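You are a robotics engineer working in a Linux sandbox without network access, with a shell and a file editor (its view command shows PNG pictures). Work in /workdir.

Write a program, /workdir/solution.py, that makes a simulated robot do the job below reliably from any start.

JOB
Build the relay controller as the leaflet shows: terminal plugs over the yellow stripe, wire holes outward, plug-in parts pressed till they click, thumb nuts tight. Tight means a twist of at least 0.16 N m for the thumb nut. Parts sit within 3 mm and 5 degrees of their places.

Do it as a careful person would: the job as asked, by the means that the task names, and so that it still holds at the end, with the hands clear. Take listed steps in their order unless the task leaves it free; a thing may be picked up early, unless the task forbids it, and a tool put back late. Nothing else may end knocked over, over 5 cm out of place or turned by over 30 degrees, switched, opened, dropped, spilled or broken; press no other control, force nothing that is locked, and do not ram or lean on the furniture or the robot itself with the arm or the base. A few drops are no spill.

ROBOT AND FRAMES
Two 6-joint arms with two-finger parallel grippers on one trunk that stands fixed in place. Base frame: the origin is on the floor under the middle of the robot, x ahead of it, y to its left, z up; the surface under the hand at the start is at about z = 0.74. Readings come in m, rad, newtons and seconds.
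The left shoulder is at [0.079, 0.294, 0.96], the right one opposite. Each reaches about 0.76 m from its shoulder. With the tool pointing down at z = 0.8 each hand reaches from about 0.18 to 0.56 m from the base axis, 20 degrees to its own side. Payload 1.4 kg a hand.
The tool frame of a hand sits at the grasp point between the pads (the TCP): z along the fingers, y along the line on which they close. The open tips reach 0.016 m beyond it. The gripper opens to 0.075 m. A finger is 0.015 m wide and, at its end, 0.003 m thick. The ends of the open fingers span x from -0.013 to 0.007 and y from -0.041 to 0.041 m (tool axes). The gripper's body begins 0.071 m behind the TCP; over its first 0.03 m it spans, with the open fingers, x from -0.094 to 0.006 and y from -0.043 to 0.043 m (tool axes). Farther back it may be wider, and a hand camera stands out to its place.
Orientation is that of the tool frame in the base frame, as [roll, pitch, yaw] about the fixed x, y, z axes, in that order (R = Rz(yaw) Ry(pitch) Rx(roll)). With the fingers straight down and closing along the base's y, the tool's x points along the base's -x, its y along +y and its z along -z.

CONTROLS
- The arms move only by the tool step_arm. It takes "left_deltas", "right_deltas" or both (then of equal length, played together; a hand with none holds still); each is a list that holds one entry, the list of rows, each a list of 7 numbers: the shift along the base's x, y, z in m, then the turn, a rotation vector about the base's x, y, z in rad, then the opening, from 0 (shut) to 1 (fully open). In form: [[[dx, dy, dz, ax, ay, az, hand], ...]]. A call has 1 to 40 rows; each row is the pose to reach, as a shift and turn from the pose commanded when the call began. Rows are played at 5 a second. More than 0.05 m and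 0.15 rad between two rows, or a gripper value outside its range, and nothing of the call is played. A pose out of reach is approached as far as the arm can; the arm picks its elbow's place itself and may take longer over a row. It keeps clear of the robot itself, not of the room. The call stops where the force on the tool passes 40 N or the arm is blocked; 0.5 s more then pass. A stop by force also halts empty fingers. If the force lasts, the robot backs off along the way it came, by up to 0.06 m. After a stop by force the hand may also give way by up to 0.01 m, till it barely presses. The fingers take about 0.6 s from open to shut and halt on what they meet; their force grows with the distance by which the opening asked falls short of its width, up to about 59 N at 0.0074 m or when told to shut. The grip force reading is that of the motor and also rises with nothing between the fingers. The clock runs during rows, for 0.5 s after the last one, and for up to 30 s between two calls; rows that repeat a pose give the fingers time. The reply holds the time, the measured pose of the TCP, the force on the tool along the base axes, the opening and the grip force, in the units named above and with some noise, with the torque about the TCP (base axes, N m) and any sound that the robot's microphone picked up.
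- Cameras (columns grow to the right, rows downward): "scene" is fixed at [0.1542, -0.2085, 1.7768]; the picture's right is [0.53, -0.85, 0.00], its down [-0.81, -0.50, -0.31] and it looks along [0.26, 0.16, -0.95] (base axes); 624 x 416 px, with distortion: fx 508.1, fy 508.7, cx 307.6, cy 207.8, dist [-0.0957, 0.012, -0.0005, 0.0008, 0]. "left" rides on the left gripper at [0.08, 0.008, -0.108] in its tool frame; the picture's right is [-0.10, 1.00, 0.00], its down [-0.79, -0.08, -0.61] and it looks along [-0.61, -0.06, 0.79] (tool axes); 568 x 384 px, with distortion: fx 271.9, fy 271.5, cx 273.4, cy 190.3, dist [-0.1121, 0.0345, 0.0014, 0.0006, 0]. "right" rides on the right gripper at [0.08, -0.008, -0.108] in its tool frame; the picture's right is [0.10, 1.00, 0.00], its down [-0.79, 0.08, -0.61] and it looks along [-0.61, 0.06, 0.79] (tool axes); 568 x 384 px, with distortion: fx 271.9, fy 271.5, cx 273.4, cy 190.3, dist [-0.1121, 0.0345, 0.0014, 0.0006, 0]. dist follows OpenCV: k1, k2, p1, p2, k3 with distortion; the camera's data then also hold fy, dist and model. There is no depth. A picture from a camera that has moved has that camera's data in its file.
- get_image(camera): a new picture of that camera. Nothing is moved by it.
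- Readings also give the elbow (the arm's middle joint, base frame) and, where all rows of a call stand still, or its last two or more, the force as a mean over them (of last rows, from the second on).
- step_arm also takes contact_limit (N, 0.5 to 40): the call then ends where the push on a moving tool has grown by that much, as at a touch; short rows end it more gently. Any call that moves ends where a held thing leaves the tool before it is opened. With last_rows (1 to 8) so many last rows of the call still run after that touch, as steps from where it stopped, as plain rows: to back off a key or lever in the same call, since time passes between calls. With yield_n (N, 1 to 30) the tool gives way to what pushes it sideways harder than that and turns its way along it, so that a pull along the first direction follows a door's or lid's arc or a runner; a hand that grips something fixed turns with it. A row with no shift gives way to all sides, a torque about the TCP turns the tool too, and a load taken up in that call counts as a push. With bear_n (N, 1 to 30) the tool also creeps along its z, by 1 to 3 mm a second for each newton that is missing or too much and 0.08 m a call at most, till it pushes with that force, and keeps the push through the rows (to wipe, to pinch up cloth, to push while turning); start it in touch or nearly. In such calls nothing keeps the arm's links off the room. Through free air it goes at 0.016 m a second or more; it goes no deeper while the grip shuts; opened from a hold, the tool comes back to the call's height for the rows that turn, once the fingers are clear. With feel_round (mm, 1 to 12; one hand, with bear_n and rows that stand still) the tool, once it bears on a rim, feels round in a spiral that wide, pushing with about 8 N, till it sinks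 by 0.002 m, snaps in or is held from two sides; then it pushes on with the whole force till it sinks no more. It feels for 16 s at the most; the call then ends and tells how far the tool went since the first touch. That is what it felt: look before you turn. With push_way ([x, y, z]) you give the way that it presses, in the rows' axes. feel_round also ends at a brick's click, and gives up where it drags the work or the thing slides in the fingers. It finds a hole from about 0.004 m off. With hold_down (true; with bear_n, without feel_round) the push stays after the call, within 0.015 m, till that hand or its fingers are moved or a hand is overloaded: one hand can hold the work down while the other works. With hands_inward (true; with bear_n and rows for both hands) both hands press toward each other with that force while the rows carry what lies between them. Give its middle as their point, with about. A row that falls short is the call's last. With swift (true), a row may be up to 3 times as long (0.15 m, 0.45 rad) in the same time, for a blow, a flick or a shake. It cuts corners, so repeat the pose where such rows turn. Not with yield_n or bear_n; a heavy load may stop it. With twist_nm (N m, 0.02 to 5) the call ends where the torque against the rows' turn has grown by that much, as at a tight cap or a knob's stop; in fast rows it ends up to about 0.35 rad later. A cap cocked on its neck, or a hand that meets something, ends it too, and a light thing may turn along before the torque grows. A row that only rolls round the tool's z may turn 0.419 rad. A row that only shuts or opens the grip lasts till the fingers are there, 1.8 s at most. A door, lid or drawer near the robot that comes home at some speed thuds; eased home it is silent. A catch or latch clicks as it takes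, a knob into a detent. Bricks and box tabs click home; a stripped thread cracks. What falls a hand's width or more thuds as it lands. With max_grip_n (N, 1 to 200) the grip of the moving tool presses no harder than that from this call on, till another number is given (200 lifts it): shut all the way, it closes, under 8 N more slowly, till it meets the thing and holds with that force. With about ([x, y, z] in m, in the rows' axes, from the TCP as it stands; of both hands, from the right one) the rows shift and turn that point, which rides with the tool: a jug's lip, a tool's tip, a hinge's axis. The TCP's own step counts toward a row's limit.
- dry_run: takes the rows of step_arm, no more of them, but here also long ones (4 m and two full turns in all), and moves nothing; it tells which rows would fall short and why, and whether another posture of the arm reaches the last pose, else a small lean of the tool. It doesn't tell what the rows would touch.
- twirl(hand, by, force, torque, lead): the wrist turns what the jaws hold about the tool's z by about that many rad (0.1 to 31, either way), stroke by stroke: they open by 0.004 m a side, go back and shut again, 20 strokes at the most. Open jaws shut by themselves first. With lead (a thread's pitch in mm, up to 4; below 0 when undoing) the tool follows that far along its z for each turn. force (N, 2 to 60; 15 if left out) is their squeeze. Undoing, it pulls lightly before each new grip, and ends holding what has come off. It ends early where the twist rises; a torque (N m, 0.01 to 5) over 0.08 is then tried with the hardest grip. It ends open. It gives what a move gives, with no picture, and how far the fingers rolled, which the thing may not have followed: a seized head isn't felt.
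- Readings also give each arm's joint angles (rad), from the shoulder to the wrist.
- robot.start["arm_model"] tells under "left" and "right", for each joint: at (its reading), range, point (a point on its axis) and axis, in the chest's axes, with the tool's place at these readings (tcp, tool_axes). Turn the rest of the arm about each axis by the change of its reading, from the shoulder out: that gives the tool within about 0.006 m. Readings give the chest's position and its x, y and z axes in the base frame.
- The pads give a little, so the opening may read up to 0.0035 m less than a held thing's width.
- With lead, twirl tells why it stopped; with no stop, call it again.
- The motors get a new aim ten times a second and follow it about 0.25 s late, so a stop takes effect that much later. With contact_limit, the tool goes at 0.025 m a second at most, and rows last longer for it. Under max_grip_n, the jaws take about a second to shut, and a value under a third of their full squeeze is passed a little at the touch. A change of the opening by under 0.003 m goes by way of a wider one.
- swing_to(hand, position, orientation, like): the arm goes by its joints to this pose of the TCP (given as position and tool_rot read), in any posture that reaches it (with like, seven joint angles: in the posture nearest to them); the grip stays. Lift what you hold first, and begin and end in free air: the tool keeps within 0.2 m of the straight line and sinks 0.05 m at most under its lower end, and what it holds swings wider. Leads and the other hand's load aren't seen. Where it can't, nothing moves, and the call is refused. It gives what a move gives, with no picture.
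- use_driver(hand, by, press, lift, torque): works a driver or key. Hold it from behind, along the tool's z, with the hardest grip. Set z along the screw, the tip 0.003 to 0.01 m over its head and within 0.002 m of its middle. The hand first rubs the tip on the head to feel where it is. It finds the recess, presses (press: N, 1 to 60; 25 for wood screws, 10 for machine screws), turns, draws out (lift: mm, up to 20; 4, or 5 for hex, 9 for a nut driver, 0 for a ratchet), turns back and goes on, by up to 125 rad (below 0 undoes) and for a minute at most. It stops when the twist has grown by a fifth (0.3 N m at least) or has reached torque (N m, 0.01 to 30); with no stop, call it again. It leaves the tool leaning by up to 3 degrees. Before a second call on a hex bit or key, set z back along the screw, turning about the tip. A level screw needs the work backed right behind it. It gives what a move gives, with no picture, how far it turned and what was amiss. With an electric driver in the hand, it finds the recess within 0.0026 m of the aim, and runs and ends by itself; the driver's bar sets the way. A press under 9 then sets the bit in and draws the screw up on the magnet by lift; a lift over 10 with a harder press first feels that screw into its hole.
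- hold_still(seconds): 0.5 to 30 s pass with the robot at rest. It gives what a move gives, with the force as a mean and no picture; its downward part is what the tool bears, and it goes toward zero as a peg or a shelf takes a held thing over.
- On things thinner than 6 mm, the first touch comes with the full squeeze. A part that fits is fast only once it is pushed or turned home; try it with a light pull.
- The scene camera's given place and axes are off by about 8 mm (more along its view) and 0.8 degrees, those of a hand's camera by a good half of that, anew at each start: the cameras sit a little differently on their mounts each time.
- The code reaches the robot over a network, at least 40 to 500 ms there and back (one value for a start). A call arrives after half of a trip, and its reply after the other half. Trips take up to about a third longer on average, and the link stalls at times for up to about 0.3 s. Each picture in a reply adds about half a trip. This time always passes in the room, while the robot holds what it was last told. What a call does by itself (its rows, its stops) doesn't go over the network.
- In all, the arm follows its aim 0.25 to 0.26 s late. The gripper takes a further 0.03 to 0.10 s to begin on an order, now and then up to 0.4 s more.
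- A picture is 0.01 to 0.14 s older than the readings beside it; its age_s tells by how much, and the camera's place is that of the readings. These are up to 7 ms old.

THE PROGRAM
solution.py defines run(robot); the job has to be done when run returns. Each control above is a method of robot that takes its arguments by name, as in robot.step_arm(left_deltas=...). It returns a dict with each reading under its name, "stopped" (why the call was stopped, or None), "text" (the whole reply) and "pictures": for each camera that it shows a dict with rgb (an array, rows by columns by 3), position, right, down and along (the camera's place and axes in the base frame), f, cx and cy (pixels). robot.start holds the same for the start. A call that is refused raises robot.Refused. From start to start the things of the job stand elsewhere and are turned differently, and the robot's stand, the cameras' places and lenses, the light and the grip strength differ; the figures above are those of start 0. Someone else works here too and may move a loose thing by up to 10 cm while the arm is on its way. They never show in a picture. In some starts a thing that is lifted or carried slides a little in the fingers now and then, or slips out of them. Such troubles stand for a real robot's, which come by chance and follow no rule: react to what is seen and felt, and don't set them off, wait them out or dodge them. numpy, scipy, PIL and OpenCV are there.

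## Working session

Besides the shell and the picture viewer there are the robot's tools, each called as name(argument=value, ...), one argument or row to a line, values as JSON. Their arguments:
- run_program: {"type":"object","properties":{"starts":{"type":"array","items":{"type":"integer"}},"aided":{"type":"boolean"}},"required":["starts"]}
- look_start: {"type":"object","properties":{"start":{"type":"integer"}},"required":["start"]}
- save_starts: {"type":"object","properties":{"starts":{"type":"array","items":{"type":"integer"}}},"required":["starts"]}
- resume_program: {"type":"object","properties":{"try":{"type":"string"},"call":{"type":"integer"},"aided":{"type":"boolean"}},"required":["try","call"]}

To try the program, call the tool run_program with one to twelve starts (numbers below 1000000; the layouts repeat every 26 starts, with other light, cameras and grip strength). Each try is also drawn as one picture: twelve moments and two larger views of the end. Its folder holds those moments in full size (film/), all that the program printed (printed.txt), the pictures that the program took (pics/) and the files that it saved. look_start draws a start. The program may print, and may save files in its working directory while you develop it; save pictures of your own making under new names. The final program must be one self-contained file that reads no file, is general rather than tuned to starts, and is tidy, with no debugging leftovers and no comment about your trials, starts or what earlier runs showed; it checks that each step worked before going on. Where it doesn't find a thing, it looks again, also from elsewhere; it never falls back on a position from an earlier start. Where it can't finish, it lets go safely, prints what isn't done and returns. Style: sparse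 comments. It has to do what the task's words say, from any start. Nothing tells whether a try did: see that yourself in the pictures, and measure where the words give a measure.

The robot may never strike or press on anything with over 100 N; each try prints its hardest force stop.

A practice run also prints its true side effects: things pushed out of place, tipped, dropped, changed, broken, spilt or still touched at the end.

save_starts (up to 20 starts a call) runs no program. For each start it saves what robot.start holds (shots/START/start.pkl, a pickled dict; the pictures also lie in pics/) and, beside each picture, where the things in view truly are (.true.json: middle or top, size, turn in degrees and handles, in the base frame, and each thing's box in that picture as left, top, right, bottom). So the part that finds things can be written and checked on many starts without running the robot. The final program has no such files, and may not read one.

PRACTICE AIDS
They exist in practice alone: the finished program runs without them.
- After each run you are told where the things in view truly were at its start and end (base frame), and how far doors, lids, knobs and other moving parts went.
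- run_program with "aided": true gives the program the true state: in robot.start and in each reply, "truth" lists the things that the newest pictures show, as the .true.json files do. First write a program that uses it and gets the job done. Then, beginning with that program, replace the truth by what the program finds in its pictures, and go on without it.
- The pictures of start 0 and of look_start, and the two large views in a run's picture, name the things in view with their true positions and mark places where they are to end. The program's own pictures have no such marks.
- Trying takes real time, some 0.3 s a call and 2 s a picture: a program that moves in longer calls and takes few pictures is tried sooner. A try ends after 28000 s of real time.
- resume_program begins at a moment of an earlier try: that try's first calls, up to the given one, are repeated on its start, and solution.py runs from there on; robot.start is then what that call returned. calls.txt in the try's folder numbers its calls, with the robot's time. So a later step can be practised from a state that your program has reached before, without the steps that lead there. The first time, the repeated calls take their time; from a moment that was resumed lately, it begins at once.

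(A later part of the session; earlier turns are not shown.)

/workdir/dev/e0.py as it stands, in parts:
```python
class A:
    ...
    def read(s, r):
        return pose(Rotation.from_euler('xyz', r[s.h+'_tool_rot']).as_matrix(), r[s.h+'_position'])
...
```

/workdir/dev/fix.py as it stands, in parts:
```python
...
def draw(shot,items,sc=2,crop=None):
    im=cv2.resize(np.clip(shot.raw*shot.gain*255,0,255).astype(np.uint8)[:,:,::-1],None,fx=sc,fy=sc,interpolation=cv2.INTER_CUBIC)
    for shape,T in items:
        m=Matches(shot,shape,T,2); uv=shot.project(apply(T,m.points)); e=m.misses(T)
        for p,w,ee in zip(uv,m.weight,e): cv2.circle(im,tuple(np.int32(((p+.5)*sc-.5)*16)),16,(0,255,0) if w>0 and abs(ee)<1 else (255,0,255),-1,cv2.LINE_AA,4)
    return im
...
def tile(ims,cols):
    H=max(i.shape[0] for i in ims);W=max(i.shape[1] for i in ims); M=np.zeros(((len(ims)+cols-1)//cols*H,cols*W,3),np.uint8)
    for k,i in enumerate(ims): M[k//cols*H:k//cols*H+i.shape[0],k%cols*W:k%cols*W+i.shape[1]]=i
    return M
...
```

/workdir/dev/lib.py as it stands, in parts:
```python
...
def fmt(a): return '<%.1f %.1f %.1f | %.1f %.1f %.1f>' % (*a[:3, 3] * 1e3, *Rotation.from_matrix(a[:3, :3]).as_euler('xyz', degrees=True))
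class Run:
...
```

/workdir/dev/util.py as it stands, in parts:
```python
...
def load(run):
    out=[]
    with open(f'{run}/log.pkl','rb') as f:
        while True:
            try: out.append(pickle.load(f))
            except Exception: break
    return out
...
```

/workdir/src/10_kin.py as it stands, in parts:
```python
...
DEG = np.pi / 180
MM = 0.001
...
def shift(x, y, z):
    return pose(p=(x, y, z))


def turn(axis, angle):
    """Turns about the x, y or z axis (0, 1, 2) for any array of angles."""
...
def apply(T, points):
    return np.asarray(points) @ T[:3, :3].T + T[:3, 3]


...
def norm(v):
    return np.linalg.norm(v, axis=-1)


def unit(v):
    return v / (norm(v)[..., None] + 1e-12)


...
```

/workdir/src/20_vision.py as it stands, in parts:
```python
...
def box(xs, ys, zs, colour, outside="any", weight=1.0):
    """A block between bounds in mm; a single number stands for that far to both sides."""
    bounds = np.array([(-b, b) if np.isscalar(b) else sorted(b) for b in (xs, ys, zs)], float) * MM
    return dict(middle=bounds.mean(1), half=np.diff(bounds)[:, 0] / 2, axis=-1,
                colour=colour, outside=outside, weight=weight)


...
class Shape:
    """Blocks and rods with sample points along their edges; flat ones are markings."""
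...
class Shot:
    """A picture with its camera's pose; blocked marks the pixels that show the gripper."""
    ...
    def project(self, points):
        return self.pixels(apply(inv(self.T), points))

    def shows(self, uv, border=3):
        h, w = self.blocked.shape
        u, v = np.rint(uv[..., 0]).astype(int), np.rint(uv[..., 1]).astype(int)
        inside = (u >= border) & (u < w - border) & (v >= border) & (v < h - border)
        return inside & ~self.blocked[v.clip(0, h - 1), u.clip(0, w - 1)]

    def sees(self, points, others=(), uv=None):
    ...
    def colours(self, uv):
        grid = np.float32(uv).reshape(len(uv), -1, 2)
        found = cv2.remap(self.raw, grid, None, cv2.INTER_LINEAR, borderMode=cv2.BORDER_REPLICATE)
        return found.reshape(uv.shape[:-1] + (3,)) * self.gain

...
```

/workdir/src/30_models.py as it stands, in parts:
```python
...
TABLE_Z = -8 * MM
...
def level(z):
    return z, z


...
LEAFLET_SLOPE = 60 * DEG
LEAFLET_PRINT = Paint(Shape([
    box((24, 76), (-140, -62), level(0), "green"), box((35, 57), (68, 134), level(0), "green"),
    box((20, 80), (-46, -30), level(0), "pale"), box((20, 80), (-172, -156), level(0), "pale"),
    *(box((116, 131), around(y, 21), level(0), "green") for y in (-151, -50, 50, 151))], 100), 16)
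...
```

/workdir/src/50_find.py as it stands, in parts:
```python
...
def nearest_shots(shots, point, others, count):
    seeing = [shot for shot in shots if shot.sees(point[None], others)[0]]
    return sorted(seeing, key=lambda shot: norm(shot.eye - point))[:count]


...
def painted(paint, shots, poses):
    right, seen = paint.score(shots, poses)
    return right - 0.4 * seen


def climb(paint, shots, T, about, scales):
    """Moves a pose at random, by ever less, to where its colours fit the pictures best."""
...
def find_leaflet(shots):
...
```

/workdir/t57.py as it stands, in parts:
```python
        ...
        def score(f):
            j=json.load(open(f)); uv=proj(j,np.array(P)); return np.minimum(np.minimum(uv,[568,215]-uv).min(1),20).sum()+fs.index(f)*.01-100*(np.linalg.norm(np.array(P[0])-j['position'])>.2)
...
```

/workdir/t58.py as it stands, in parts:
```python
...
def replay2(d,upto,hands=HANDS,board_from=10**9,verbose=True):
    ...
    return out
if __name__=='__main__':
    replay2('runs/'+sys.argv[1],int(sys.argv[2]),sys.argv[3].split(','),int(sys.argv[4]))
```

```bash
cd /workdir && time python3 t58.py 023_start1027 400 left 262 2>&1 | grep -v -i gimbal
```

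```text
0 left w75 share 0.63 <-37.0 182.5 212.3 | 179.3 1.9 -178.1> innov [-25.  -26.7   0.5   0.1  -2.3   2. ] sd [23.6 23.8 14.2] L
9 left w75 share 0.53 <44.4 228.3 201.9 | -179.9 0.3 138.8> innov [-1.6 -2.1 -0.  -0.1 -0.2  0.2] sd [1.9 2.7 2.4] L
13 left w75 share 0.61 <45.4 228.5 199.2 | -179.9 -0.1 -161.3> innov [-0.6 -1.8  0.3 -0.2  0.  -0.3] sd [1.7 2.  1. ] L
17 left w75 share 0.38 <116.0 276.4 120.4 | 179.5 -20.1 -90.1> innov [-1.9  2.  -1.1  0.1 -0.2  0.1] sd [2.4 2.6 1.7] L
21 left w75 share 0.46 <126.6 422.5 198.6 | -179.8 0.3 112.0> innov [-0.8 -1.4 -0.3 -0.2 -0.1 -0.2] sd [2.  1.7 1.3] L
24 left w75 share 0.28 <125.9 424.9 116.3 | 179.8 -19.4 82.1> innov [ 0. -0. -0. -0.  0.  0.] sd [1.9 1.5 1. ] 
28 left w75 share 0.58 <88.2 207.0 197.0 | -179.8 -19.6 48.5> innov [ 0.1  0.4 -0.6  0.6  0.1  0.1] sd [1.3 1.8 0.9] L
31 left w75 share 0.47 <-31.7 451.7 196.6 | 179.9 0.3 92.6> innov [ 0.4 -1.3 -1.7 -0.   0.  -0.2] sd [1.5 1.6 1.6] L
223 left w48 share 0.56 <-38.9 198.5 68.4 | -173.0 5.0 -179.3> innov [ 0.2  1.1  0.5  0.  -0.   0. ] sd [1.5 1.1 1. ] L
225 left w46 share 0.54 <-39.6 197.9 30.3 | -172.8 5.0 -179.3> innov [ 0.2  0.6  0.   0.1 -0.   0.1] sd [1.1 0.9 0.7] L
231 left w28 share 0.54 <-40.2 197.8 29.6 | -172.9 4.9 -179.3> innov [-0.6 -0.8  0.2  0.   0.  -0.2] sd [0.9 0.8 0.6] 
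234 left w28 share 0.21 <-7.1 1.9 100.7 | -179.6 4.4 90.2> innov [ 0. -0.  0.  0. -0.  0.] sd [1.7 1.1 1.2] 
236 left w26 share 0.21 <-4.9 1.7 92.5 | -179.8 4.5 89.9> innov [ 0. -0.  0.  0.  0.  0.] sd [1.7 1.1 1.2] 
241 left w28 share 0.46 <-5.3 1.4 38.6 | 180.0 4.5 90.1> innov [-2.1 -1.1  0.3 -0.  -0.1 -0.1] sd [1.7 1.2 1.2] L
244 left w32 share 0.54 <-7.2 3.5 55.4 | -179.5 3.8 90.2> innov [ 0.5 -0.3 -0.9  0.1 -0.   0.1] sd [1.1 1.  0.8] 
248 left w75 share 0.60 <169.3 266.0 88.1 | 179.6 25.7 150.1> innov [ 1.8 -0.   1.8  0.  -0.5 -0.1] sd [1.2 1.2 1. ] L
251 left w75 share 0.74 <164.1 265.1 84.6 | 179.9 24.5 -90.0> innov [-0.2  1.   0.3 -0.   0.   0.1] sd [0.8 1.5 0.9] L
255 left w75 share 0.64 <90.4 210.0 117.8 | 179.6 24.9 -161.0> innov [-0.2  1.3 -0.4  0.1  0.1  0.1] sd [0.8 1.1 0.7] L
258 left w75 share 0.75 <179.9 350.4 120.2 | 179.8 -0.1 71.1> innov [ 0.4  0.5  0.5  0.  -0.1  0. ] sd [0.7 1.2 0.8] L
261 left w48 share 0.62 <144.0 242.0 64.4 | 179.9 10.3 158.9> innov [-0.1  1.3 -0.2  0.1  0.   0.1] sd [0.7 1.1 0.7] L
263 left w50 share 0.62 <142.6 239.6 30.0 | 180.0 10.2 158.8> innov [-0.2  0.1 -0.1 -0.   0.   0. ] sd [0.7 1.1 0.7] 
269 left w28 share 0.59 <142.8 239.8 29.9 | 179.9 10.2 158.8> innov [-0.5 -0.3 -0.4  0.   0.1 -0.1] sd [0.7 1.1 0.7] 
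272 left w28 share 0.54 <40.3 41.1 76.5 | 179.6 11.7 90.1> innov [ 0.9  0.8  0.4  0.1 -0.1  0.1] sd [1.  1.  0.7] L
274 left w28 share 0.54 <37.8 39.8 62.0 | 180.0 10.5 89.8> innov [-0.5 -0.5 -0.1 -0.   0.  -0.1] sd [0.9 1.  0.7] 
283 left w75 share 0.60 <168.1 268.0 87.0 | 179.8 25.4 150.1> innov [-0.2 -0.2 -0.2  0.1 -0.  -0.1] sd [0.8 1.1 0.8] 
286 left w75 share 0.77 <165.2 263.1 82.6 | 180.0 24.4 -89.8> innov [-0.1 -0.1 -0.1 -0.   0.   0.1] sd [0.7 1.2 0.7] 
290 left w75 share 0.55 <231.4 347.2 82.6 | 179.4 24.9 101.0> innov [-0.3 -0.2 -0.5  0.1 -0.  -0.2] sd [0.7 1.3 1. ] L
293 left w75 share 0.73 <45.6 228.9 119.0 | 179.9 -0.3 -131.0> innov [-0.   0.2 -0.  -0.   0.1  0.1] sd [0.7 0.9 0.6] L
296 left w50 share 0.51 <160.3 301.7 62.9 | 179.8 14.6 -158.6> innov [-0.5 -1.4 -0.7 -0.1  0.1 -0.1] sd [0.7 1.1 0.7] L
298 left w50 share 0.46 <164.3 304.2 29.1 | -180.0 14.9 -157.8> innov [ 0.1 -0.8 -0.  -0.  -0.  -0.1] sd [0.7 1.1 0.7] 
303 left w28 share 0.48 <163.1 304.2 29.3 | 179.9 14.6 -157.8> innov [-0.3 -0.9 -0.5 -0.   0.1 -0.1] sd [0.7 1.1 0.7] 
307 left w28 share 0.45 <38.9 1.0 77.3 | 179.6 14.8 90.2> innov [ 0.7  0.5  0.5  0.1 -0.   0.3] sd [1.  1.  0.8] L
309 left w28 share 0.46 <40.2 0.3 66.9 | 179.4 14.7 89.5> innov [-0.9 -0.4 -0.1  0.   0.   0. ] sd [1.  0.9 0.8] 
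318 left w75 share 0.27 <227.7 347.7 84.6 | -179.7 25.1 -168.6> innov [0. 0. 0. 0. 0. 0.] sd [0.7 1.3 0.9] 
321 left w75 share 0.80 <164.5 265.1 119.5 | 179.8 24.5 -90.1> innov [ 0.1  0.4  0.3 -0.  -0.   0.1] sd [0.7 1.2 0.7] L
324 left w50 share 0.47 <224.8 302.4 56.3 | -179.6 14.6 -95.5> innov [-0.  -0.4 -0.2 -0.   0.  -0. ] sd [0.7 1.3 0.8] L
326 left w52 share 0.39 <224.1 302.4 20.4 | -179.9 14.7 -95.1> innov [-0.  -0.2 -0.1 -0.  -0.  -0. ] sd [0.7 1.3 0.8] 
330 left w28 share 0.42 <222.9 301.9 17.6 | 180.0 14.7 -94.9> innov [-0.  -0.2 -0.1 -0.   0.  -0. ] sd [0.7 1.3 0.8] 
334 left w28 share 0.48 <41.0 -36.9 76.1 | 179.6 14.9 90.2> innov [ 0.5  1.1  0.3  0.1 -0.   0.3] sd [1.1 0.9 0.8] L
336 left w28 share 0.48 <38.7 -37.7 57.8 | 179.9 15.0 89.9> innov [-0.4  0.5 -0.1  0.1  0.   0.2] sd [1.1 0.9 0.8] 
344 left w75 share 0.46 <69.9 14.0 116.6 | 179.8 24.4 56.9> innov [-1.1 -1.4 -0.4  0.1 -0.1 -0.1] sd [1.  1.  0.7] L
347 left w75 share 0.59 <66.5 15.9 115.8 | 179.5 24.7 -153.3> innov [-0.3 -0.2 -0.4  0.1  0.   0. ] sd [1.  1.  0.7] L
351 left w75 share 0.52 <183.5 166.6 83.1 | -179.5 25.2 -130.3> innov [-0.7  0.  -0.5  0.1  0.1 -0. ] sd [0.7 1.2 0.8] L
354 left w75 share 0.59 <182.2 166.1 83.7 | 180.0 24.9 79.0> innov [-0.3 -0.4  0.1 -0.  -0.  -0.1] sd [0.7 1.2 0.8] L
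357 left w36 share 0.69 <216.1 152.7 51.6 | 159.9 25.1 155.1> innov [ 0.3  0.8 -0.   0.1  0.   0. ] sd [0.8 1.2 0.8] L
358 left w36 share 0.68 <216.0 152.7 51.5 | 159.9 25.1 155.1> innov [ 0.2  0.8 -0.1  0.1  0.   0.1] sd [0.8 1.2 0.8] 
360 left w36 share 0.65 <218.3 150.6 33.6 | 160.0 25.4 155.6> innov [ 0.1  0.6 -0.2  0.1  0.   0. ] sd [0.8 1.2 0.8] 
372 left w75 share 0.54 <213.0 254.3 115.3 | 179.9 24.6 150.1> innov [-0.5 -0.5 -0.5  0.1  0.1 -0.1] sd [0.7 1.2 0.8] L
375 left w75 share 0.70 <166.6 267.3 119.0 | -179.9 0.2 60.4> innov [ 0.3  0.7  0.1  0.  -0.   0.2] sd [0.6 1.1 0.7] L
378 left w75 share 0.63 <177.8 165.4 119.7 | 179.6 24.7 -131.1> innov [-0.2  0.6 -0.1  0.1  0.1  0.1] sd [0.7 1.1 0.7] L
394 left w75 share 0.59 <181.5 167.4 84.1 | 179.7 25.0 79.2> innov [ 0.6  2.1 -0.3 -0.   0.   0.2] sd [0.7 1.1 0.7] 
397 left w28 share 0.47 <217.6 155.8 54.3 | 148.6 43.6 136.5> innov [ 0.3  0.4  0.2  0.  -0.   0. ] sd [0.8 1.2 0.9] L
399 left w28 share 0.39 <216.5 155.2 28.6 | 148.5 43.6 137.0> innov [ 0.1  0.3  0.   0.1  0.  -0. ] sd [0.8 1.2 0.9] 
real	0m4.604s
user	0m4.298s
sys	0m0.306s
```

```bash
cd /workdir && cat > t59.py <<'EOF'
import sys; _a=sys.argv[1:]
exec(open('t58.py').read().split("if __name__")[0])
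import warnings; warnings.filterwarnings('ignore')
tiles=[]
for name in _a:
  for d in sorted(glob.glob('runs/'+name)):
    S=replay2(d,66,verbose=False); shots=[S[k] for k in sorted(S) if k>0][:16]
    T=find_leaflet(shots); near=nearest_shots(shots, np.array([0.32, 0.0, 0.04]), (), 5)
    r,s=LEAFLET_PRINT.score(near,T[None])
    print(d,int(d.split('start')[1])%26,fmt(T),len(near),r,s,r/s,flush=True)
    if len(_a)<3 and '*' not in name: tiles+=[draw(x,[(LEAFLET_OUT,T)],1) for x in near[:3]] if (LEAFLET_OUT:=Shape([box((7, 307), 210, (-8, 0), "pale"),box((24, 76), (-140, -62), level(0), "green"), box((35, 57), (68, 134), level(0), "green")], 8)) else []
if tiles: cv2.imwrite('v/a.png',tile(tiles,3))
EOF
python3 t59.py 023_start1027 023_start1025; python3 - <<'EOF'
exec(open('/workdir/dev/lib.py').read())
import os; os.chdir('/workdir')
for d in sorted(glob.glob('runs/01[89]*')+glob.glob('runs/02[01]*'),key=lambda d:int(d.split('start')[1])%26):
    try: R=Run(d[5:]); print(d,int(d.split('start')[1])%26,fmt(R.N[max(R.N)]['leaflet']))
    except Exception as e: print(d,e)
EOF
```

```text
runs/023_start1027 13 <247.2 24.2 -8.0 | -0.0 -60.0 11.4> 2 [1784.69] [2143.09] [0.83]
runs/023_start1025 11 <278.7 127.6 -8.0 | -0.0 -60.0 -19.6> 1 [1932.32] [3199.75] [0.6]
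runs/019_start130 0 <260.3 -30.1 -8.0 | -0.0 -60.0 2.0>
runs/021_start182 0 <255.4 -36.6 -8.0 | 0.0 -60.0 -5.4>
runs/020_start157 1 <290.2 50.6 -8.0 | -0.0 -60.0 -2.9>
runs/019_start132 2 <281.8 -47.6 -8.0 | -0.0 -60.0 -2.3>
runs/021_start184 2 <282.1 -46.4 -8.0 | 0.0 -60.0 -1.5>
runs/018_start3 [Errno 2] No such file or directory: '/workdir/runs/018_start3/log.pkl'
runs/019_start133 3 <295.6 39.8 -8.0 | -0.0 -60.0 -6.5>
runs/021_start185 3 <298.0 43.1 -8.0 | 0.0 -60.0 -3.5>
runs/020_start160 4 <290.5 -48.6 -8.0 | -0.0 -60.0 8.9>
runs/020_start161 5 <278.9 74.3 -8.0 | 0.0 -60.0 -0.7>
runs/019_start136 6 <253.0 -70.9 -8.0 | 0.0 -60.0 1.1>
runs/021_start188 6 <253.6 -67.5 -8.0 | 0.0 -60.0 1.4>
runs/019_start137 7 <282.6 -84.6 -8.0 | 0.0 -60.0 0.5>
runs/021_start189 7 <286.6 -85.4 -8.0 | -0.0 -60.0 1.9>
runs/020_start164 8 <304.0 2.0 -8.0 | 0.0 -60.0 10.3>
runs/019_start139 9 <303.0 -42.3 -8.0 | 0.0 -60.0 7.8>
runs/021_start191 9 <294.8 -41.1 -8.0 | 0.0 -60.0 4.2>
runs/020_start166 10 <292.6 50.8 -8.0 | -0.0 -60.0 6.2>
runs/020_start167 11 <258.3 -86.1 -8.0 | 0.0 -60.0 2.3>
runs/019_start142 12 <268.6 33.2 -8.0 | -0.0 -60.0 0.8>
runs/021_start194 12 <269.5 23.1 -8.0 | 0.0 -60.0 -0.3>
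runs/019_start143 13 <258.1 40.7 -8.0 | 0.0 -60.0 1.2>
runs/021_start195 13 <254.0 27.5 -8.0 | -0.0 -60.0 0.6>
runs/020_start170 14 <304.2 31.7 -8.0 | 0.0 -60.0 -12.5>
runs/020_start171 15 <278.5 20.2 -8.0 | -0.0 -60.0 -2.0>
runs/021_start197 15 <281.2 30.0 -8.0 | 0.0 -60.0 -2.6>
runs/019_start146 16 <294.0 4.6 -8.0 | -0.0 -60.0 -6.3>
runs/021_start198 16 <289.4 2.5 -8.0 | -0.0 -60.0 -7.4>
runs/019_start147 17 <277.9 -26.9 -8.0 | 0.0 -60.0 -10.8>
runs/021_start199 17 <281.1 -11.7 -8.0 | 0.0 -60.0 -8.0>
runs/020_start174 18 <291.5 -54.6 -8.0 | 0.0 -60.0 2.5>
runs/020_start175 19 <288.8 39.6 -8.0 | 0.0 -60.0 5.0>
runs/019_start150 20 <292.5 3.4 -8.0 | 0.0 -60.0 -5.6>
runs/021_start202 20 <293.5 3.6 -8.0 | 0.0 -60.0 -4.5>
runs/019_start151 21 <284.1 36.2 -8.0 | 0.0 -60.0 -7.6>
runs/020_start178 22 <274.3 -46.2 -8.0 | -0.0 -60.0 3.6>
runs/020_start179 23 <287.2 -97.4 -8.0 | 0.0 -60.0 -0.9>
```

View /workdir/v/a.png

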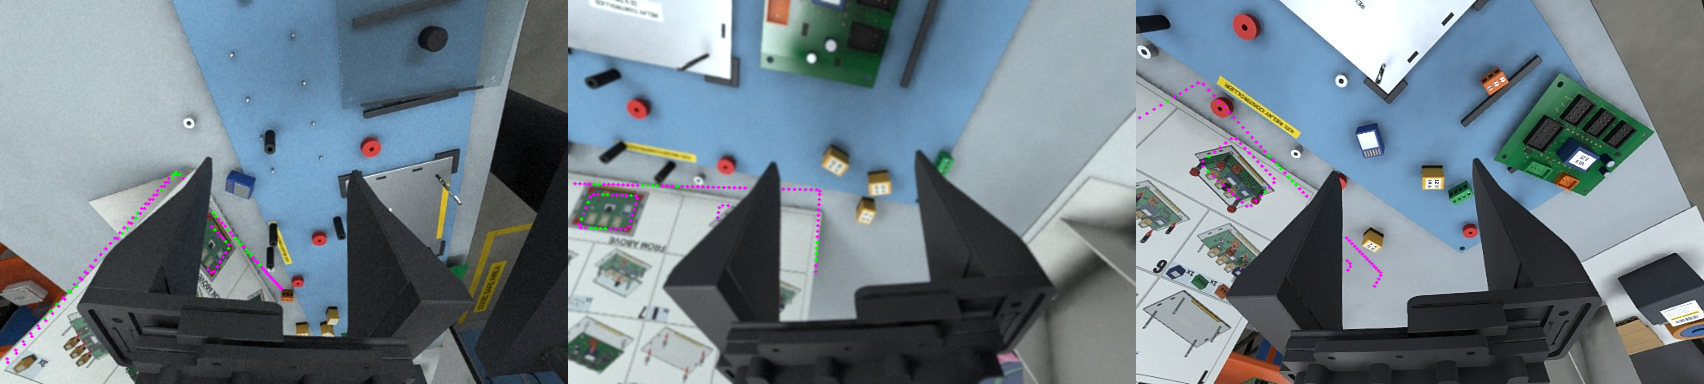

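```bash
cd /workdir && cat > t60.py <<'EOF'
import sys; _a=sys.argv[1:]
exec(open('t58.py').read().split("if __name__")[0])
import warnings; warnings.filterwarnings('ignore')
AREA=np.array([(0.28 + 0.58 * z, y, z) for z in (0.03, 0.1) for y in np.arange(-0.24, 0.25, 0.03)])
os.makedirs('cache',exist_ok=True)
for d in sorted(glob.glob('runs/'+_a[0])):
    S=replay2(d,700,verbose=False); ks=[k for k in sorted(S) if k>0]
    later=[k for k in ks[16:] if S[k].w>.07 and S[k].sure]; later=sorted(later,key=lambda k:-S[k].sees(AREA).sum())[:10]
    pack=lambda s:{k:v for k,v in vars(s).items() if k not in('cam','layers')}
    pickle.dump(([pack(S[k]) for k in ks[:16]],[pack(S[k]) for k in later],{s.hand:(s.cam.calibration.site,s.cam.calibration.x,s.cam.mount) for s in S.values()}),open('cache/'+d[5:]+'.pkl','wb'))
    print(d,[int(S[k].sees(AREA).sum()) for k in ks[:16]],[int(S[k].sees(AREA).sum()) for k in later],flush=True)
EOF
(python3 t60.py '022*' > v/o1.txt 2>&1 &) ; time python3 t60.py '023*'; sleep 3; cat v/o1.txt
```

```text
runs/023_start1021 [3, 0, 29, 20, 9, 13, 9, 13, 0, 15, 14, 8, 2, 3, 25, 1] [28, 26, 26, 25, 24, 24, 24, 24, 20, 19]
runs/023_start1022 [5, 3, 9, 9, 11, 11, 11, 0, 12, 9, 17, 29, 8, 3, 2, 10] [26, 24, 22, 18, 15, 14, 14, 14, 14, 14]
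runs/023_start1023 [12, 5, 9, 5, 15, 10, 9, 7, 18, 11, 12, 6, 8, 18, 0, 0] [25, 25, 24, 24, 23, 22, 21, 20, 20, 19]
runs/023_start1024 [4, 6, 13, 9, 8, 12, 7, 7, 0, 4, 5, 1, 23, 24, 15, 0] [30, 26, 24, 23, 21, 20, 18, 18, 17, 17]
runs/023_start1025 [4, 3, 14, 16, 14, 20, 6, 1, 5, 11, 12, 1, 8, 1, 0, 0] [30, 29, 27, 24, 23, 22, 20, 19, 17, 15]
runs/023_start1026 [1, 22, 1, 19, 0, 20, 6, 32, 13, 14, 16, 7, 18, 8, 1, 0] [22, 17, 17, 16, 16, 15, 13, 13, 13, 13]
runs/023_start1027 [4, 14, 4, 4, 0, 8, 9, 13, 9, 0, 12, 1, 12, 9, 0, 0] [32, 31, 31, 31, 28, 27, 27, 26, 26, 26]
runs/023_start1028 [6, 24, 10, 16, 16, 2, 3, 0, 7, 25, 16, 3, 1, 6, 3, 0] [22, 22, 20, 18, 17, 16, 15, 14, 13, 12]
runs/023_start1029 [3, 5, 30, 14, 0, 6, 27, 11, 2, 22, 16, 10, 14, 7, 0, 0] [21, 19, 17, 17, 16, 13, 13, 13, 13, 13]
runs/023_start1030 [4, 0, 28, 12, 30, 2, 11, 14, 10, 16, 1, 15, 6, 0, 6, 0] [29, 28, 25, 24, 22, 21, 19, 18, 17, 16]
runs/023_start1031 [6, 28, 14, 0, 0, 1, 9, 12, 22, 5, 16, 10, 11, 6, 0, 0] [32, 23, 21, 21, 21, 20, 18, 17, 17, 17]
runs/023_start1032 [8, 6, 17, 10, 2, 0, 9, 12, 10, 15, 4, 15, 8, 0, 2, 2] [25, 21, 19, 19, 19, 18, 17, 16, 16, 15]
runs/022_start1009 [6, 27, 8, 13, 8, 0, 10, 0, 19, 15, 5, 15, 29, 4, 3, 0] [25, 23, 22, 22, 21, 19, 18, 17, 17, 17]
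runs/022_start1010 [6, 2, 17, 15, 12, 3, 9, 4, 5, 8, 9, 0, 1, 7, 4, 0] [27, 25, 22, 22, 20, 19, 18, 18, 17, 17]
runs/022_start1011 [2, 2, 0, 5, 22, 16, 0, 7, 20, 14, 12, 18, 1, 15, 0, 8] [22, 22, 17, 16, 15, 14, 14, 14, 14, 13]
runs/022_start1012 [2, 9, 0, 3, 3, 29, 16, 13, 7, 9, 11, 3, 6, 9, 1, 0] [21, 18, 18, 16, 16, 16, 16, 15, 15, 14]
runs/022_start1013 [5, 4, 0, 11, 0, 30, 12, 1, 3, 0, 12, 28, 0, 1, 7, 11] [25, 22, 22, 21, 21, 17, 15, 15, 14, 13]
runs/022_start1014 [2, 6, 0, 10, 16, 13, 6, 6, 12, 16, 11, 16, 0, 6, 2, 0] [32, 25, 23, 22, 22, 22, 21, 20, 20, 17]
runs/022_start1015 [2, 2, 31, 9, 0, 0, 2, 2, 2, 16, 12, 16, 1, 7, 28, 7] [22, 22, 22, 21, 21, 20, 20, 20, 17, 15]
runs/022_start1016 [7, 29, 8, 0, 0, 13, 11, 10, 9, 4, 4, 6, 0, 25, 11, 3] [23, 23, 22, 22, 22, 21, 20, 17, 16, 16]
runs/022_start1017 [5, 24, 9, 0, 4, 11, 1, 1, 7, 30, 12, 14, 14, 1, 10, 3] [25, 21, 21, 20, 20, 19, 18, 16, 15, 14]
runs/022_start1018 [18, 1, 32, 6, 5, 3, 10, 0, 7, 30, 4, 9, 13, 3, 4, 0] [26, 24, 20, 20, 19, 19, 18, 17, 17, 17]
runs/022_start1019 [2, 5, 26, 5, 11, 1, 2, 15, 8, 31, 3, 0, 14, 8, 9, 3] [22, 22, 21, 21, 21, 20, 19, 19, 17, 16]
runs/022_start1020 [9, 10, 5, 0, 10, 9, 1, 2, 3, 8, 7, 8, 0, 0, 18, 16] [24, 22, 20, 18, 18, 17, 17, 16, 16, 14]
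real	2m22.587s
user	2m11.598s
sys	0m2.632s
```

```bash
cd /workdir && cat > t61.py <<'EOF'
import sys; _a=sys.argv[1:]
exec(open('dev/lib.py').read())
import warnings,pickle,time; warnings.filterwarnings('ignore')
AREA=np.array([(0.28 + 0.58 * z, y, z) for z in (0.03, 0.1) for y in np.arange(-0.24, 0.25, 0.03)])
def unpack(v):
    s=Shot.__new__(Shot); vars(s).update(v); s.layers={}; return s
def cached(f):
    a,b,c=pickle.load(open(f,'rb')); return [unpack(v) for v in a],[unpack(v) for v in b],c
def fl(shots,n=6):
    x, y, yaw = (a.ravel() for a in np.mgrid[0.22:0.4:0.012, -0.16:0.2:0.018, -0.36:0.37:0.06])
    poses = turn(2, yaw) @ turn(1, -LEAFLET_SLOPE)
    poses[:, :3, 3] = np.c_[x, y, np.full(len(x), TABLE_Z)]
    shots = sorted(shots,key=lambda s:-s.sees(AREA).sum())[:n]
    scores = np.concatenate([painted(LEAFLET_PRINT, shots, some) for some in np.array_split(poses, 8)])
    T=climb(LEAFLET_PRINT, shots, poses[scores.argmax()], np.zeros(3), np.array([0.005, 0.008, 0, 0, 0, 0.03]))
    r,s=LEAFLET_PRINT.score(shots,T[None]); return T,r[0]/s[0]
def f3(T): return '%5.0f %5.0f %5.1f'%(T[0,3]*1e3,T[1,3]*1e3,np.arctan2(-T[0,1],T[1,1])/DEG)
if __name__=='__main__':
  ims=[]
  for f in sorted(glob.glob('cache/'+_a[0])):
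    A,B,_=cached(f); t=time.time(); T0=find_leaflet(A); T1,r1=fl(A); T2,r2=fl(A+B[:4]); T3,r3=fl(B[4:])
    print(f[-8:-4],int(f[-8:-4])%26,'old',f3(T0),'| 16:',f3(T1),'%.2f'%r1,'| +4:',f3(T2),'%.2f'%r2,'| other:',f3(T3),'%.2f'%r3,'%.0fs'%(time.time()-t),flush=True)
    X,Y=np.meshgrid(np.arange(200,-30,-1.),np.arange(240,-240,-1.),indexing='ij'); P=apply(T2,np.stack([X,Y,0*X],-1)*MM)
    s=max(A+B[:4],key=lambda s:s.sees(P[100::10,::10].reshape(-1,3)).sum()); ims.append(np.clip(s.colours(s.project(P))*200,0,255).astype(np.uint8)[:,:,::-1])
  cv2.imwrite(_a[1],tile(ims,3))
EOF
(python3 t61.py '022*' v/b.png > v/o1.txt 2>&1 &) ; time python3 t61.py '023*' v/a.png; sleep 3; cat v/o1.txt
```

```text
1021 7 old   284   -84   1.0 | 16:   284   -84   1.0 0.77 | +4:   286   -87   2.9 0.76 | other:   282   -69   0.7 0.72 1s
1022 8 old   301     6   0.9 | 16:   300    20   1.4 0.74 | +4:   301    19   1.8 0.74 | other:   304    18  -0.3 0.76 1s
1023 9 old   292   -36  11.8 | 16:   296   -41   4.8 0.74 | +4:   297   -36   4.3 0.73 | other:   296   -33   3.2 0.79 1s
1024 10 old   295    53   5.4 | 16:   293    51   6.2 0.80 | +4:   296    51   7.9 0.74 | other:   280    68   0.1 0.67 1s
1025 11 old   279   128 -19.6 | 16:   259   -73  -2.0 0.76 | +4:   256   -88  -0.0 0.75 | other:   252   -87  -0.7 0.78 1s
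1026 12 old   276    22   2.4 | 16:   269    24   0.7 0.75 | +4:   263    25  -2.8 0.75 | other:   268    39   0.5 0.76 1s
1027 13 old   247    24  11.4 | 16:   259    36   3.2 0.76 | +4:   263    38   1.7 0.69 | other:   253    28   1.1 0.79 1s
1028 14 old   304    32 -12.1 | 16:   304    32 -12.1 0.74 | +4:   303    32 -11.7 0.82 | other:   309    17 -16.3 0.77 1s
1029 15 old   279    21  -1.9 | 16:   278    19  -2.4 0.74 | +4:   284    20   0.6 0.75 | other:   280    21  -1.8 0.80 1s
1030 16 old   296     0  -4.1 | 16:   301    -1  -4.6 0.77 | +4:   291    19  -8.1 0.72 | other:   289     1  -6.0 0.74 1s
1031 17 old   276   -26  -8.9 | 16:   278   -27  -9.1 0.74 | +4:   279   -26  -8.6 0.75 | other:   291   -16 -12.7 0.80 1s
1032 18 old   282   -52  -3.3 | 16:   285   -54   0.7 0.74 | +4:   281   -53  -0.7 0.72 | other:   293   -56   2.6 0.76 1s
1009 21 old   284    40  -7.8 | 16:   283    40  -6.0 0.78 | +4:   286    39  -8.5 0.75 | other:   283    35  -7.2 0.80 1s
1010 22 old   266   -54   0.4 | 16:   277   -46   6.8 0.74 | +4:   278   -57   2.8 0.73 | other:   272   -49   5.2 0.76 1s
1011 23 old   278   -90  -8.1 | 16:   286   -85  -4.8 0.78 | +4:   279   -91  -7.7 0.74 | other:   255   -75 -14.2 0.72 1s
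1012 24 old   287    92  -2.4 | 16:   282    93  -4.5 0.80 | +4:   282    91  -4.2 0.80 | other:   275    94  -7.7 0.84 1s
1013 25 old   282  -111   4.2 | 16:   282  -111   4.2 0.77 | +4:   287  -113   3.2 0.76 | other:   272  -108  -0.6 0.71 1s
1014 0 old   253   -38  -4.4 | 16:   254   -38  -3.8 0.76 | +4:   260   -30  -1.2 0.73 | other:   261   -41  -1.8 0.82 1s
1015 1 old   284    52  -2.2 | 16:   290    48  -1.9 0.78 | +4:   289    48  -1.5 0.74 | other:   284    59   0.7 0.77 1s
1016 2 old   288   -34  -2.7 | 16:   288   -34  -2.1 0.74 | +4:   288   -35  -2.1 0.77 | other:   289   -36  -3.1 0.75 1s
1017 3 old   297    40  -7.9 | 16:   299    42  -8.7 0.75 | +4:   298    38  -7.8 0.70 | other:   293    29  -7.4 0.78 1s
1018 4 old   297   -36  11.3 | 16:   298   -49  12.6 0.75 | +4:   305   -48  16.0 0.75 | other:   303   -34   8.5 0.76 1s
1019 5 old   277    75  -0.6 | 16:   277    75  -0.6 0.75 | +4:   279    72  -0.2 0.75 | other:   279    74  -0.9 0.81 1s
1020 6 old   256   -82   4.2 | 16:   251   -81   1.9 0.80 | +4:   247   -80  -0.8 0.77 | other:   252   -66   1.1 0.74 1s
real	0m11.605s
user	0m11.213s
sys	0m0.214s
```

View /workdir/v/a.png

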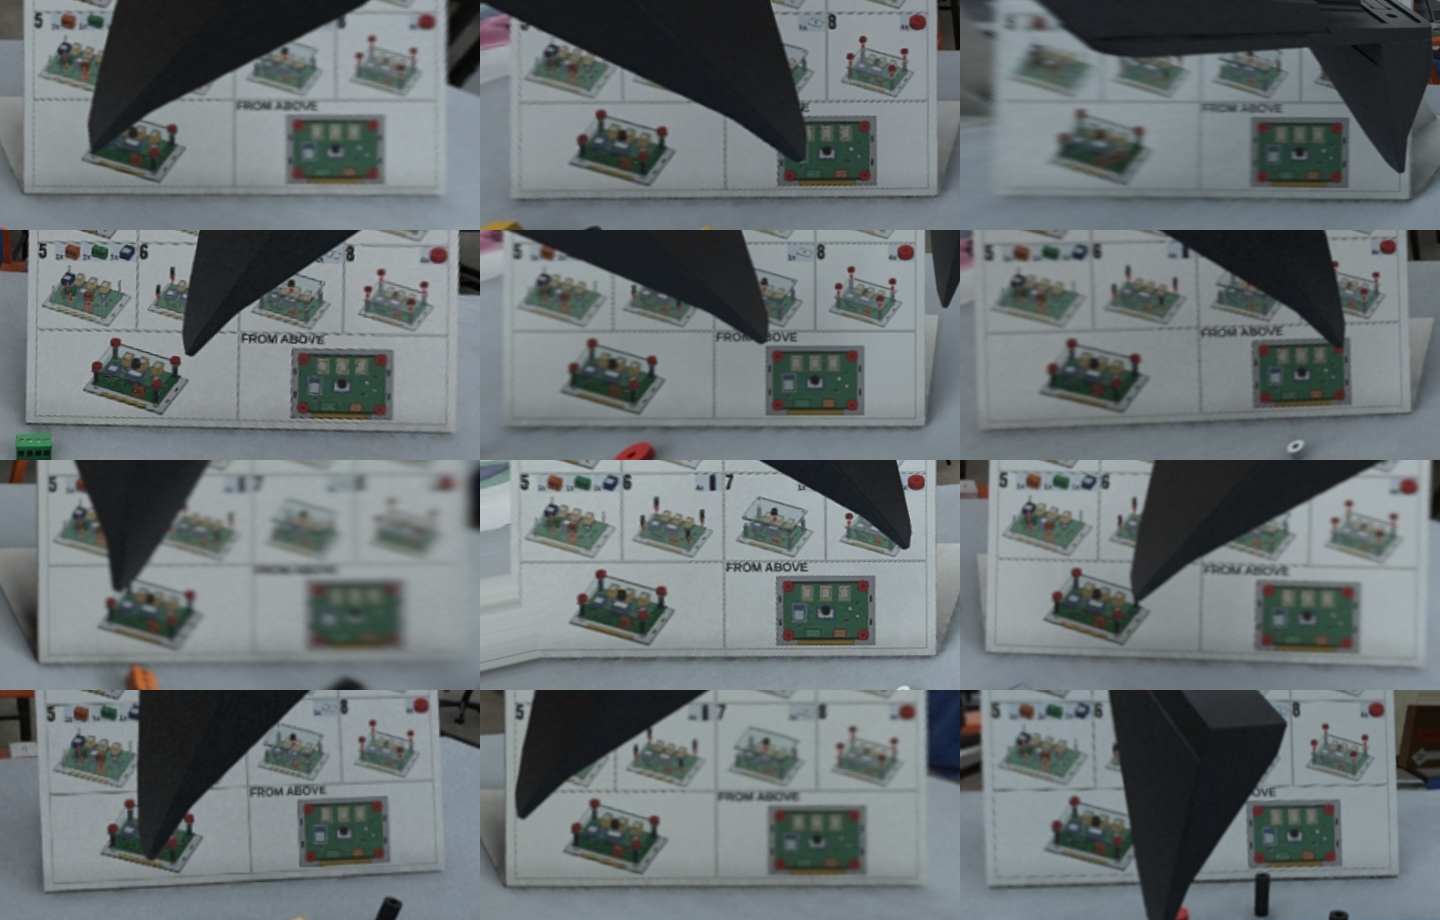

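```bash
cd /workdir && cat > t62.py <<'EOF'
import sys
exec(open('t61.py').read().split("if __name__")[0])
from scipy.optimize import minimize
def mk(p): return shift(p[0]*MM,p[1]*MM,TABLE_Z)@turn(2,p[2]*DEG)@turn(1,-p[3]*DEG)
def stack(shots,T,X,Y):
    P=apply(T,np.stack([X,Y,0*X],-1)*MM); I=[];W=[]
    for s in shots:
        uv=s.project(P); I.append(s.colours(uv)); v=s.eye-P; W.append(s.shows(uv)*np.clip(unit(v)@T[:3,2],0,1)/norm(v)**2)
    return np.array(I),np.array(W)
def consist(shots,T0,slope=None):
    X,Y=np.meshgrid(np.arange(180,20,-1.5),np.arange(185,-185,-1.5),indexing='ij')
    p=np.array([T0[0,3]*1e3,T0[1,3]*1e3,np.arctan2(-T0[0,1],T0[1,1])/DEG,slope or 60])
    for sg in (5,2,1):
        def cost(v):
            I,W=stack(shots,mk([v[0],p[1],v[1],slope or v[2]]),X,Y); g=np.log(I[...,0]+.05); m=np.float32(W>0)
            bl=lambda a,s:np.array([cv2.GaussianBlur(np.float32(x*k),(0,0),s)/(cv2.GaussianBlur(k,(0,0),s)+1e-3) for x,k in zip(a,m)])
            g=bl(g,sg)-bl(g,15); mean=(g*W).sum(0)/(W.sum(0)+1e-9); return ((g-mean)**2*W).sum()/(g*g*W).sum()
        v0=p[[0,2,3]]; r=minimize(cost,v0,method='Nelder-Mead',options=dict(initial_simplex=np.vstack([v0,v0+np.diag([sg,sg/2,sg/2])]),xatol=.1,fatol=1e-3,maxfev=60)); p[[0,2,3]]=r.x
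    return p,r.fun
if __name__=='__main__':
  ims=[]
  for k in _a[0].split(','):
    A,B,_=cached(glob.glob(f'cache/*{k}.pkl')[0]); shots=sorted(A+B,key=lambda s:-s.sees(AREA).sum())[:8]; T,_=fl(shots)
    p,c=consist(shots,T); print(k,f3(T),p,c,flush=True)
    X,Y=np.meshgrid(np.arange(200,-20,-.3),np.arange(240,-240,-.3),indexing='ij'); I,W=stack(shots,mk(p),X,Y); W=W**2
    im=np.clip((I*W[...,None]).sum(0)/(W.sum(0)[...,None]+1e-9)*290,0,255).astype(np.uint8)[:,:,::-1].copy()
    for x in range(-20,201,10):
        for y in range(-240,241,10): cv2.circle(im,(int((240-y)/.3),int((200-x)/.3)),3 if x%50==0 and y%50==0 else 1,(0,0,255) if x and y else (255,0,0),-1)
    ims.append(im)
  cv2.imwrite(_a[1],np.vstack(ims))
EOF
(python3 t62.py 1018,1030 v/b.png > v/o1.txt 2>&1 &) ; time python3 t62.py 1027,1024 v/a.png; sleep 2; cat v/o1.txt
```

```text
1027   258    42   0.6 [255.45  42.49   1.98  59.77] 0.020637299251835363
1024   296    51   7.9 [292.87  50.93   6.05  59.71] 0.035293125157812924
1018   305   -48  16.0 [296.99 -48.04  12.31  60.21] 0.04147011035719007
1030   291    19  -8.1 [298.43  18.53  -3.08  59.82] 0.03800291011751222
real	0m16.838s
user	0m15.289s
sys	0m1.259s
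```

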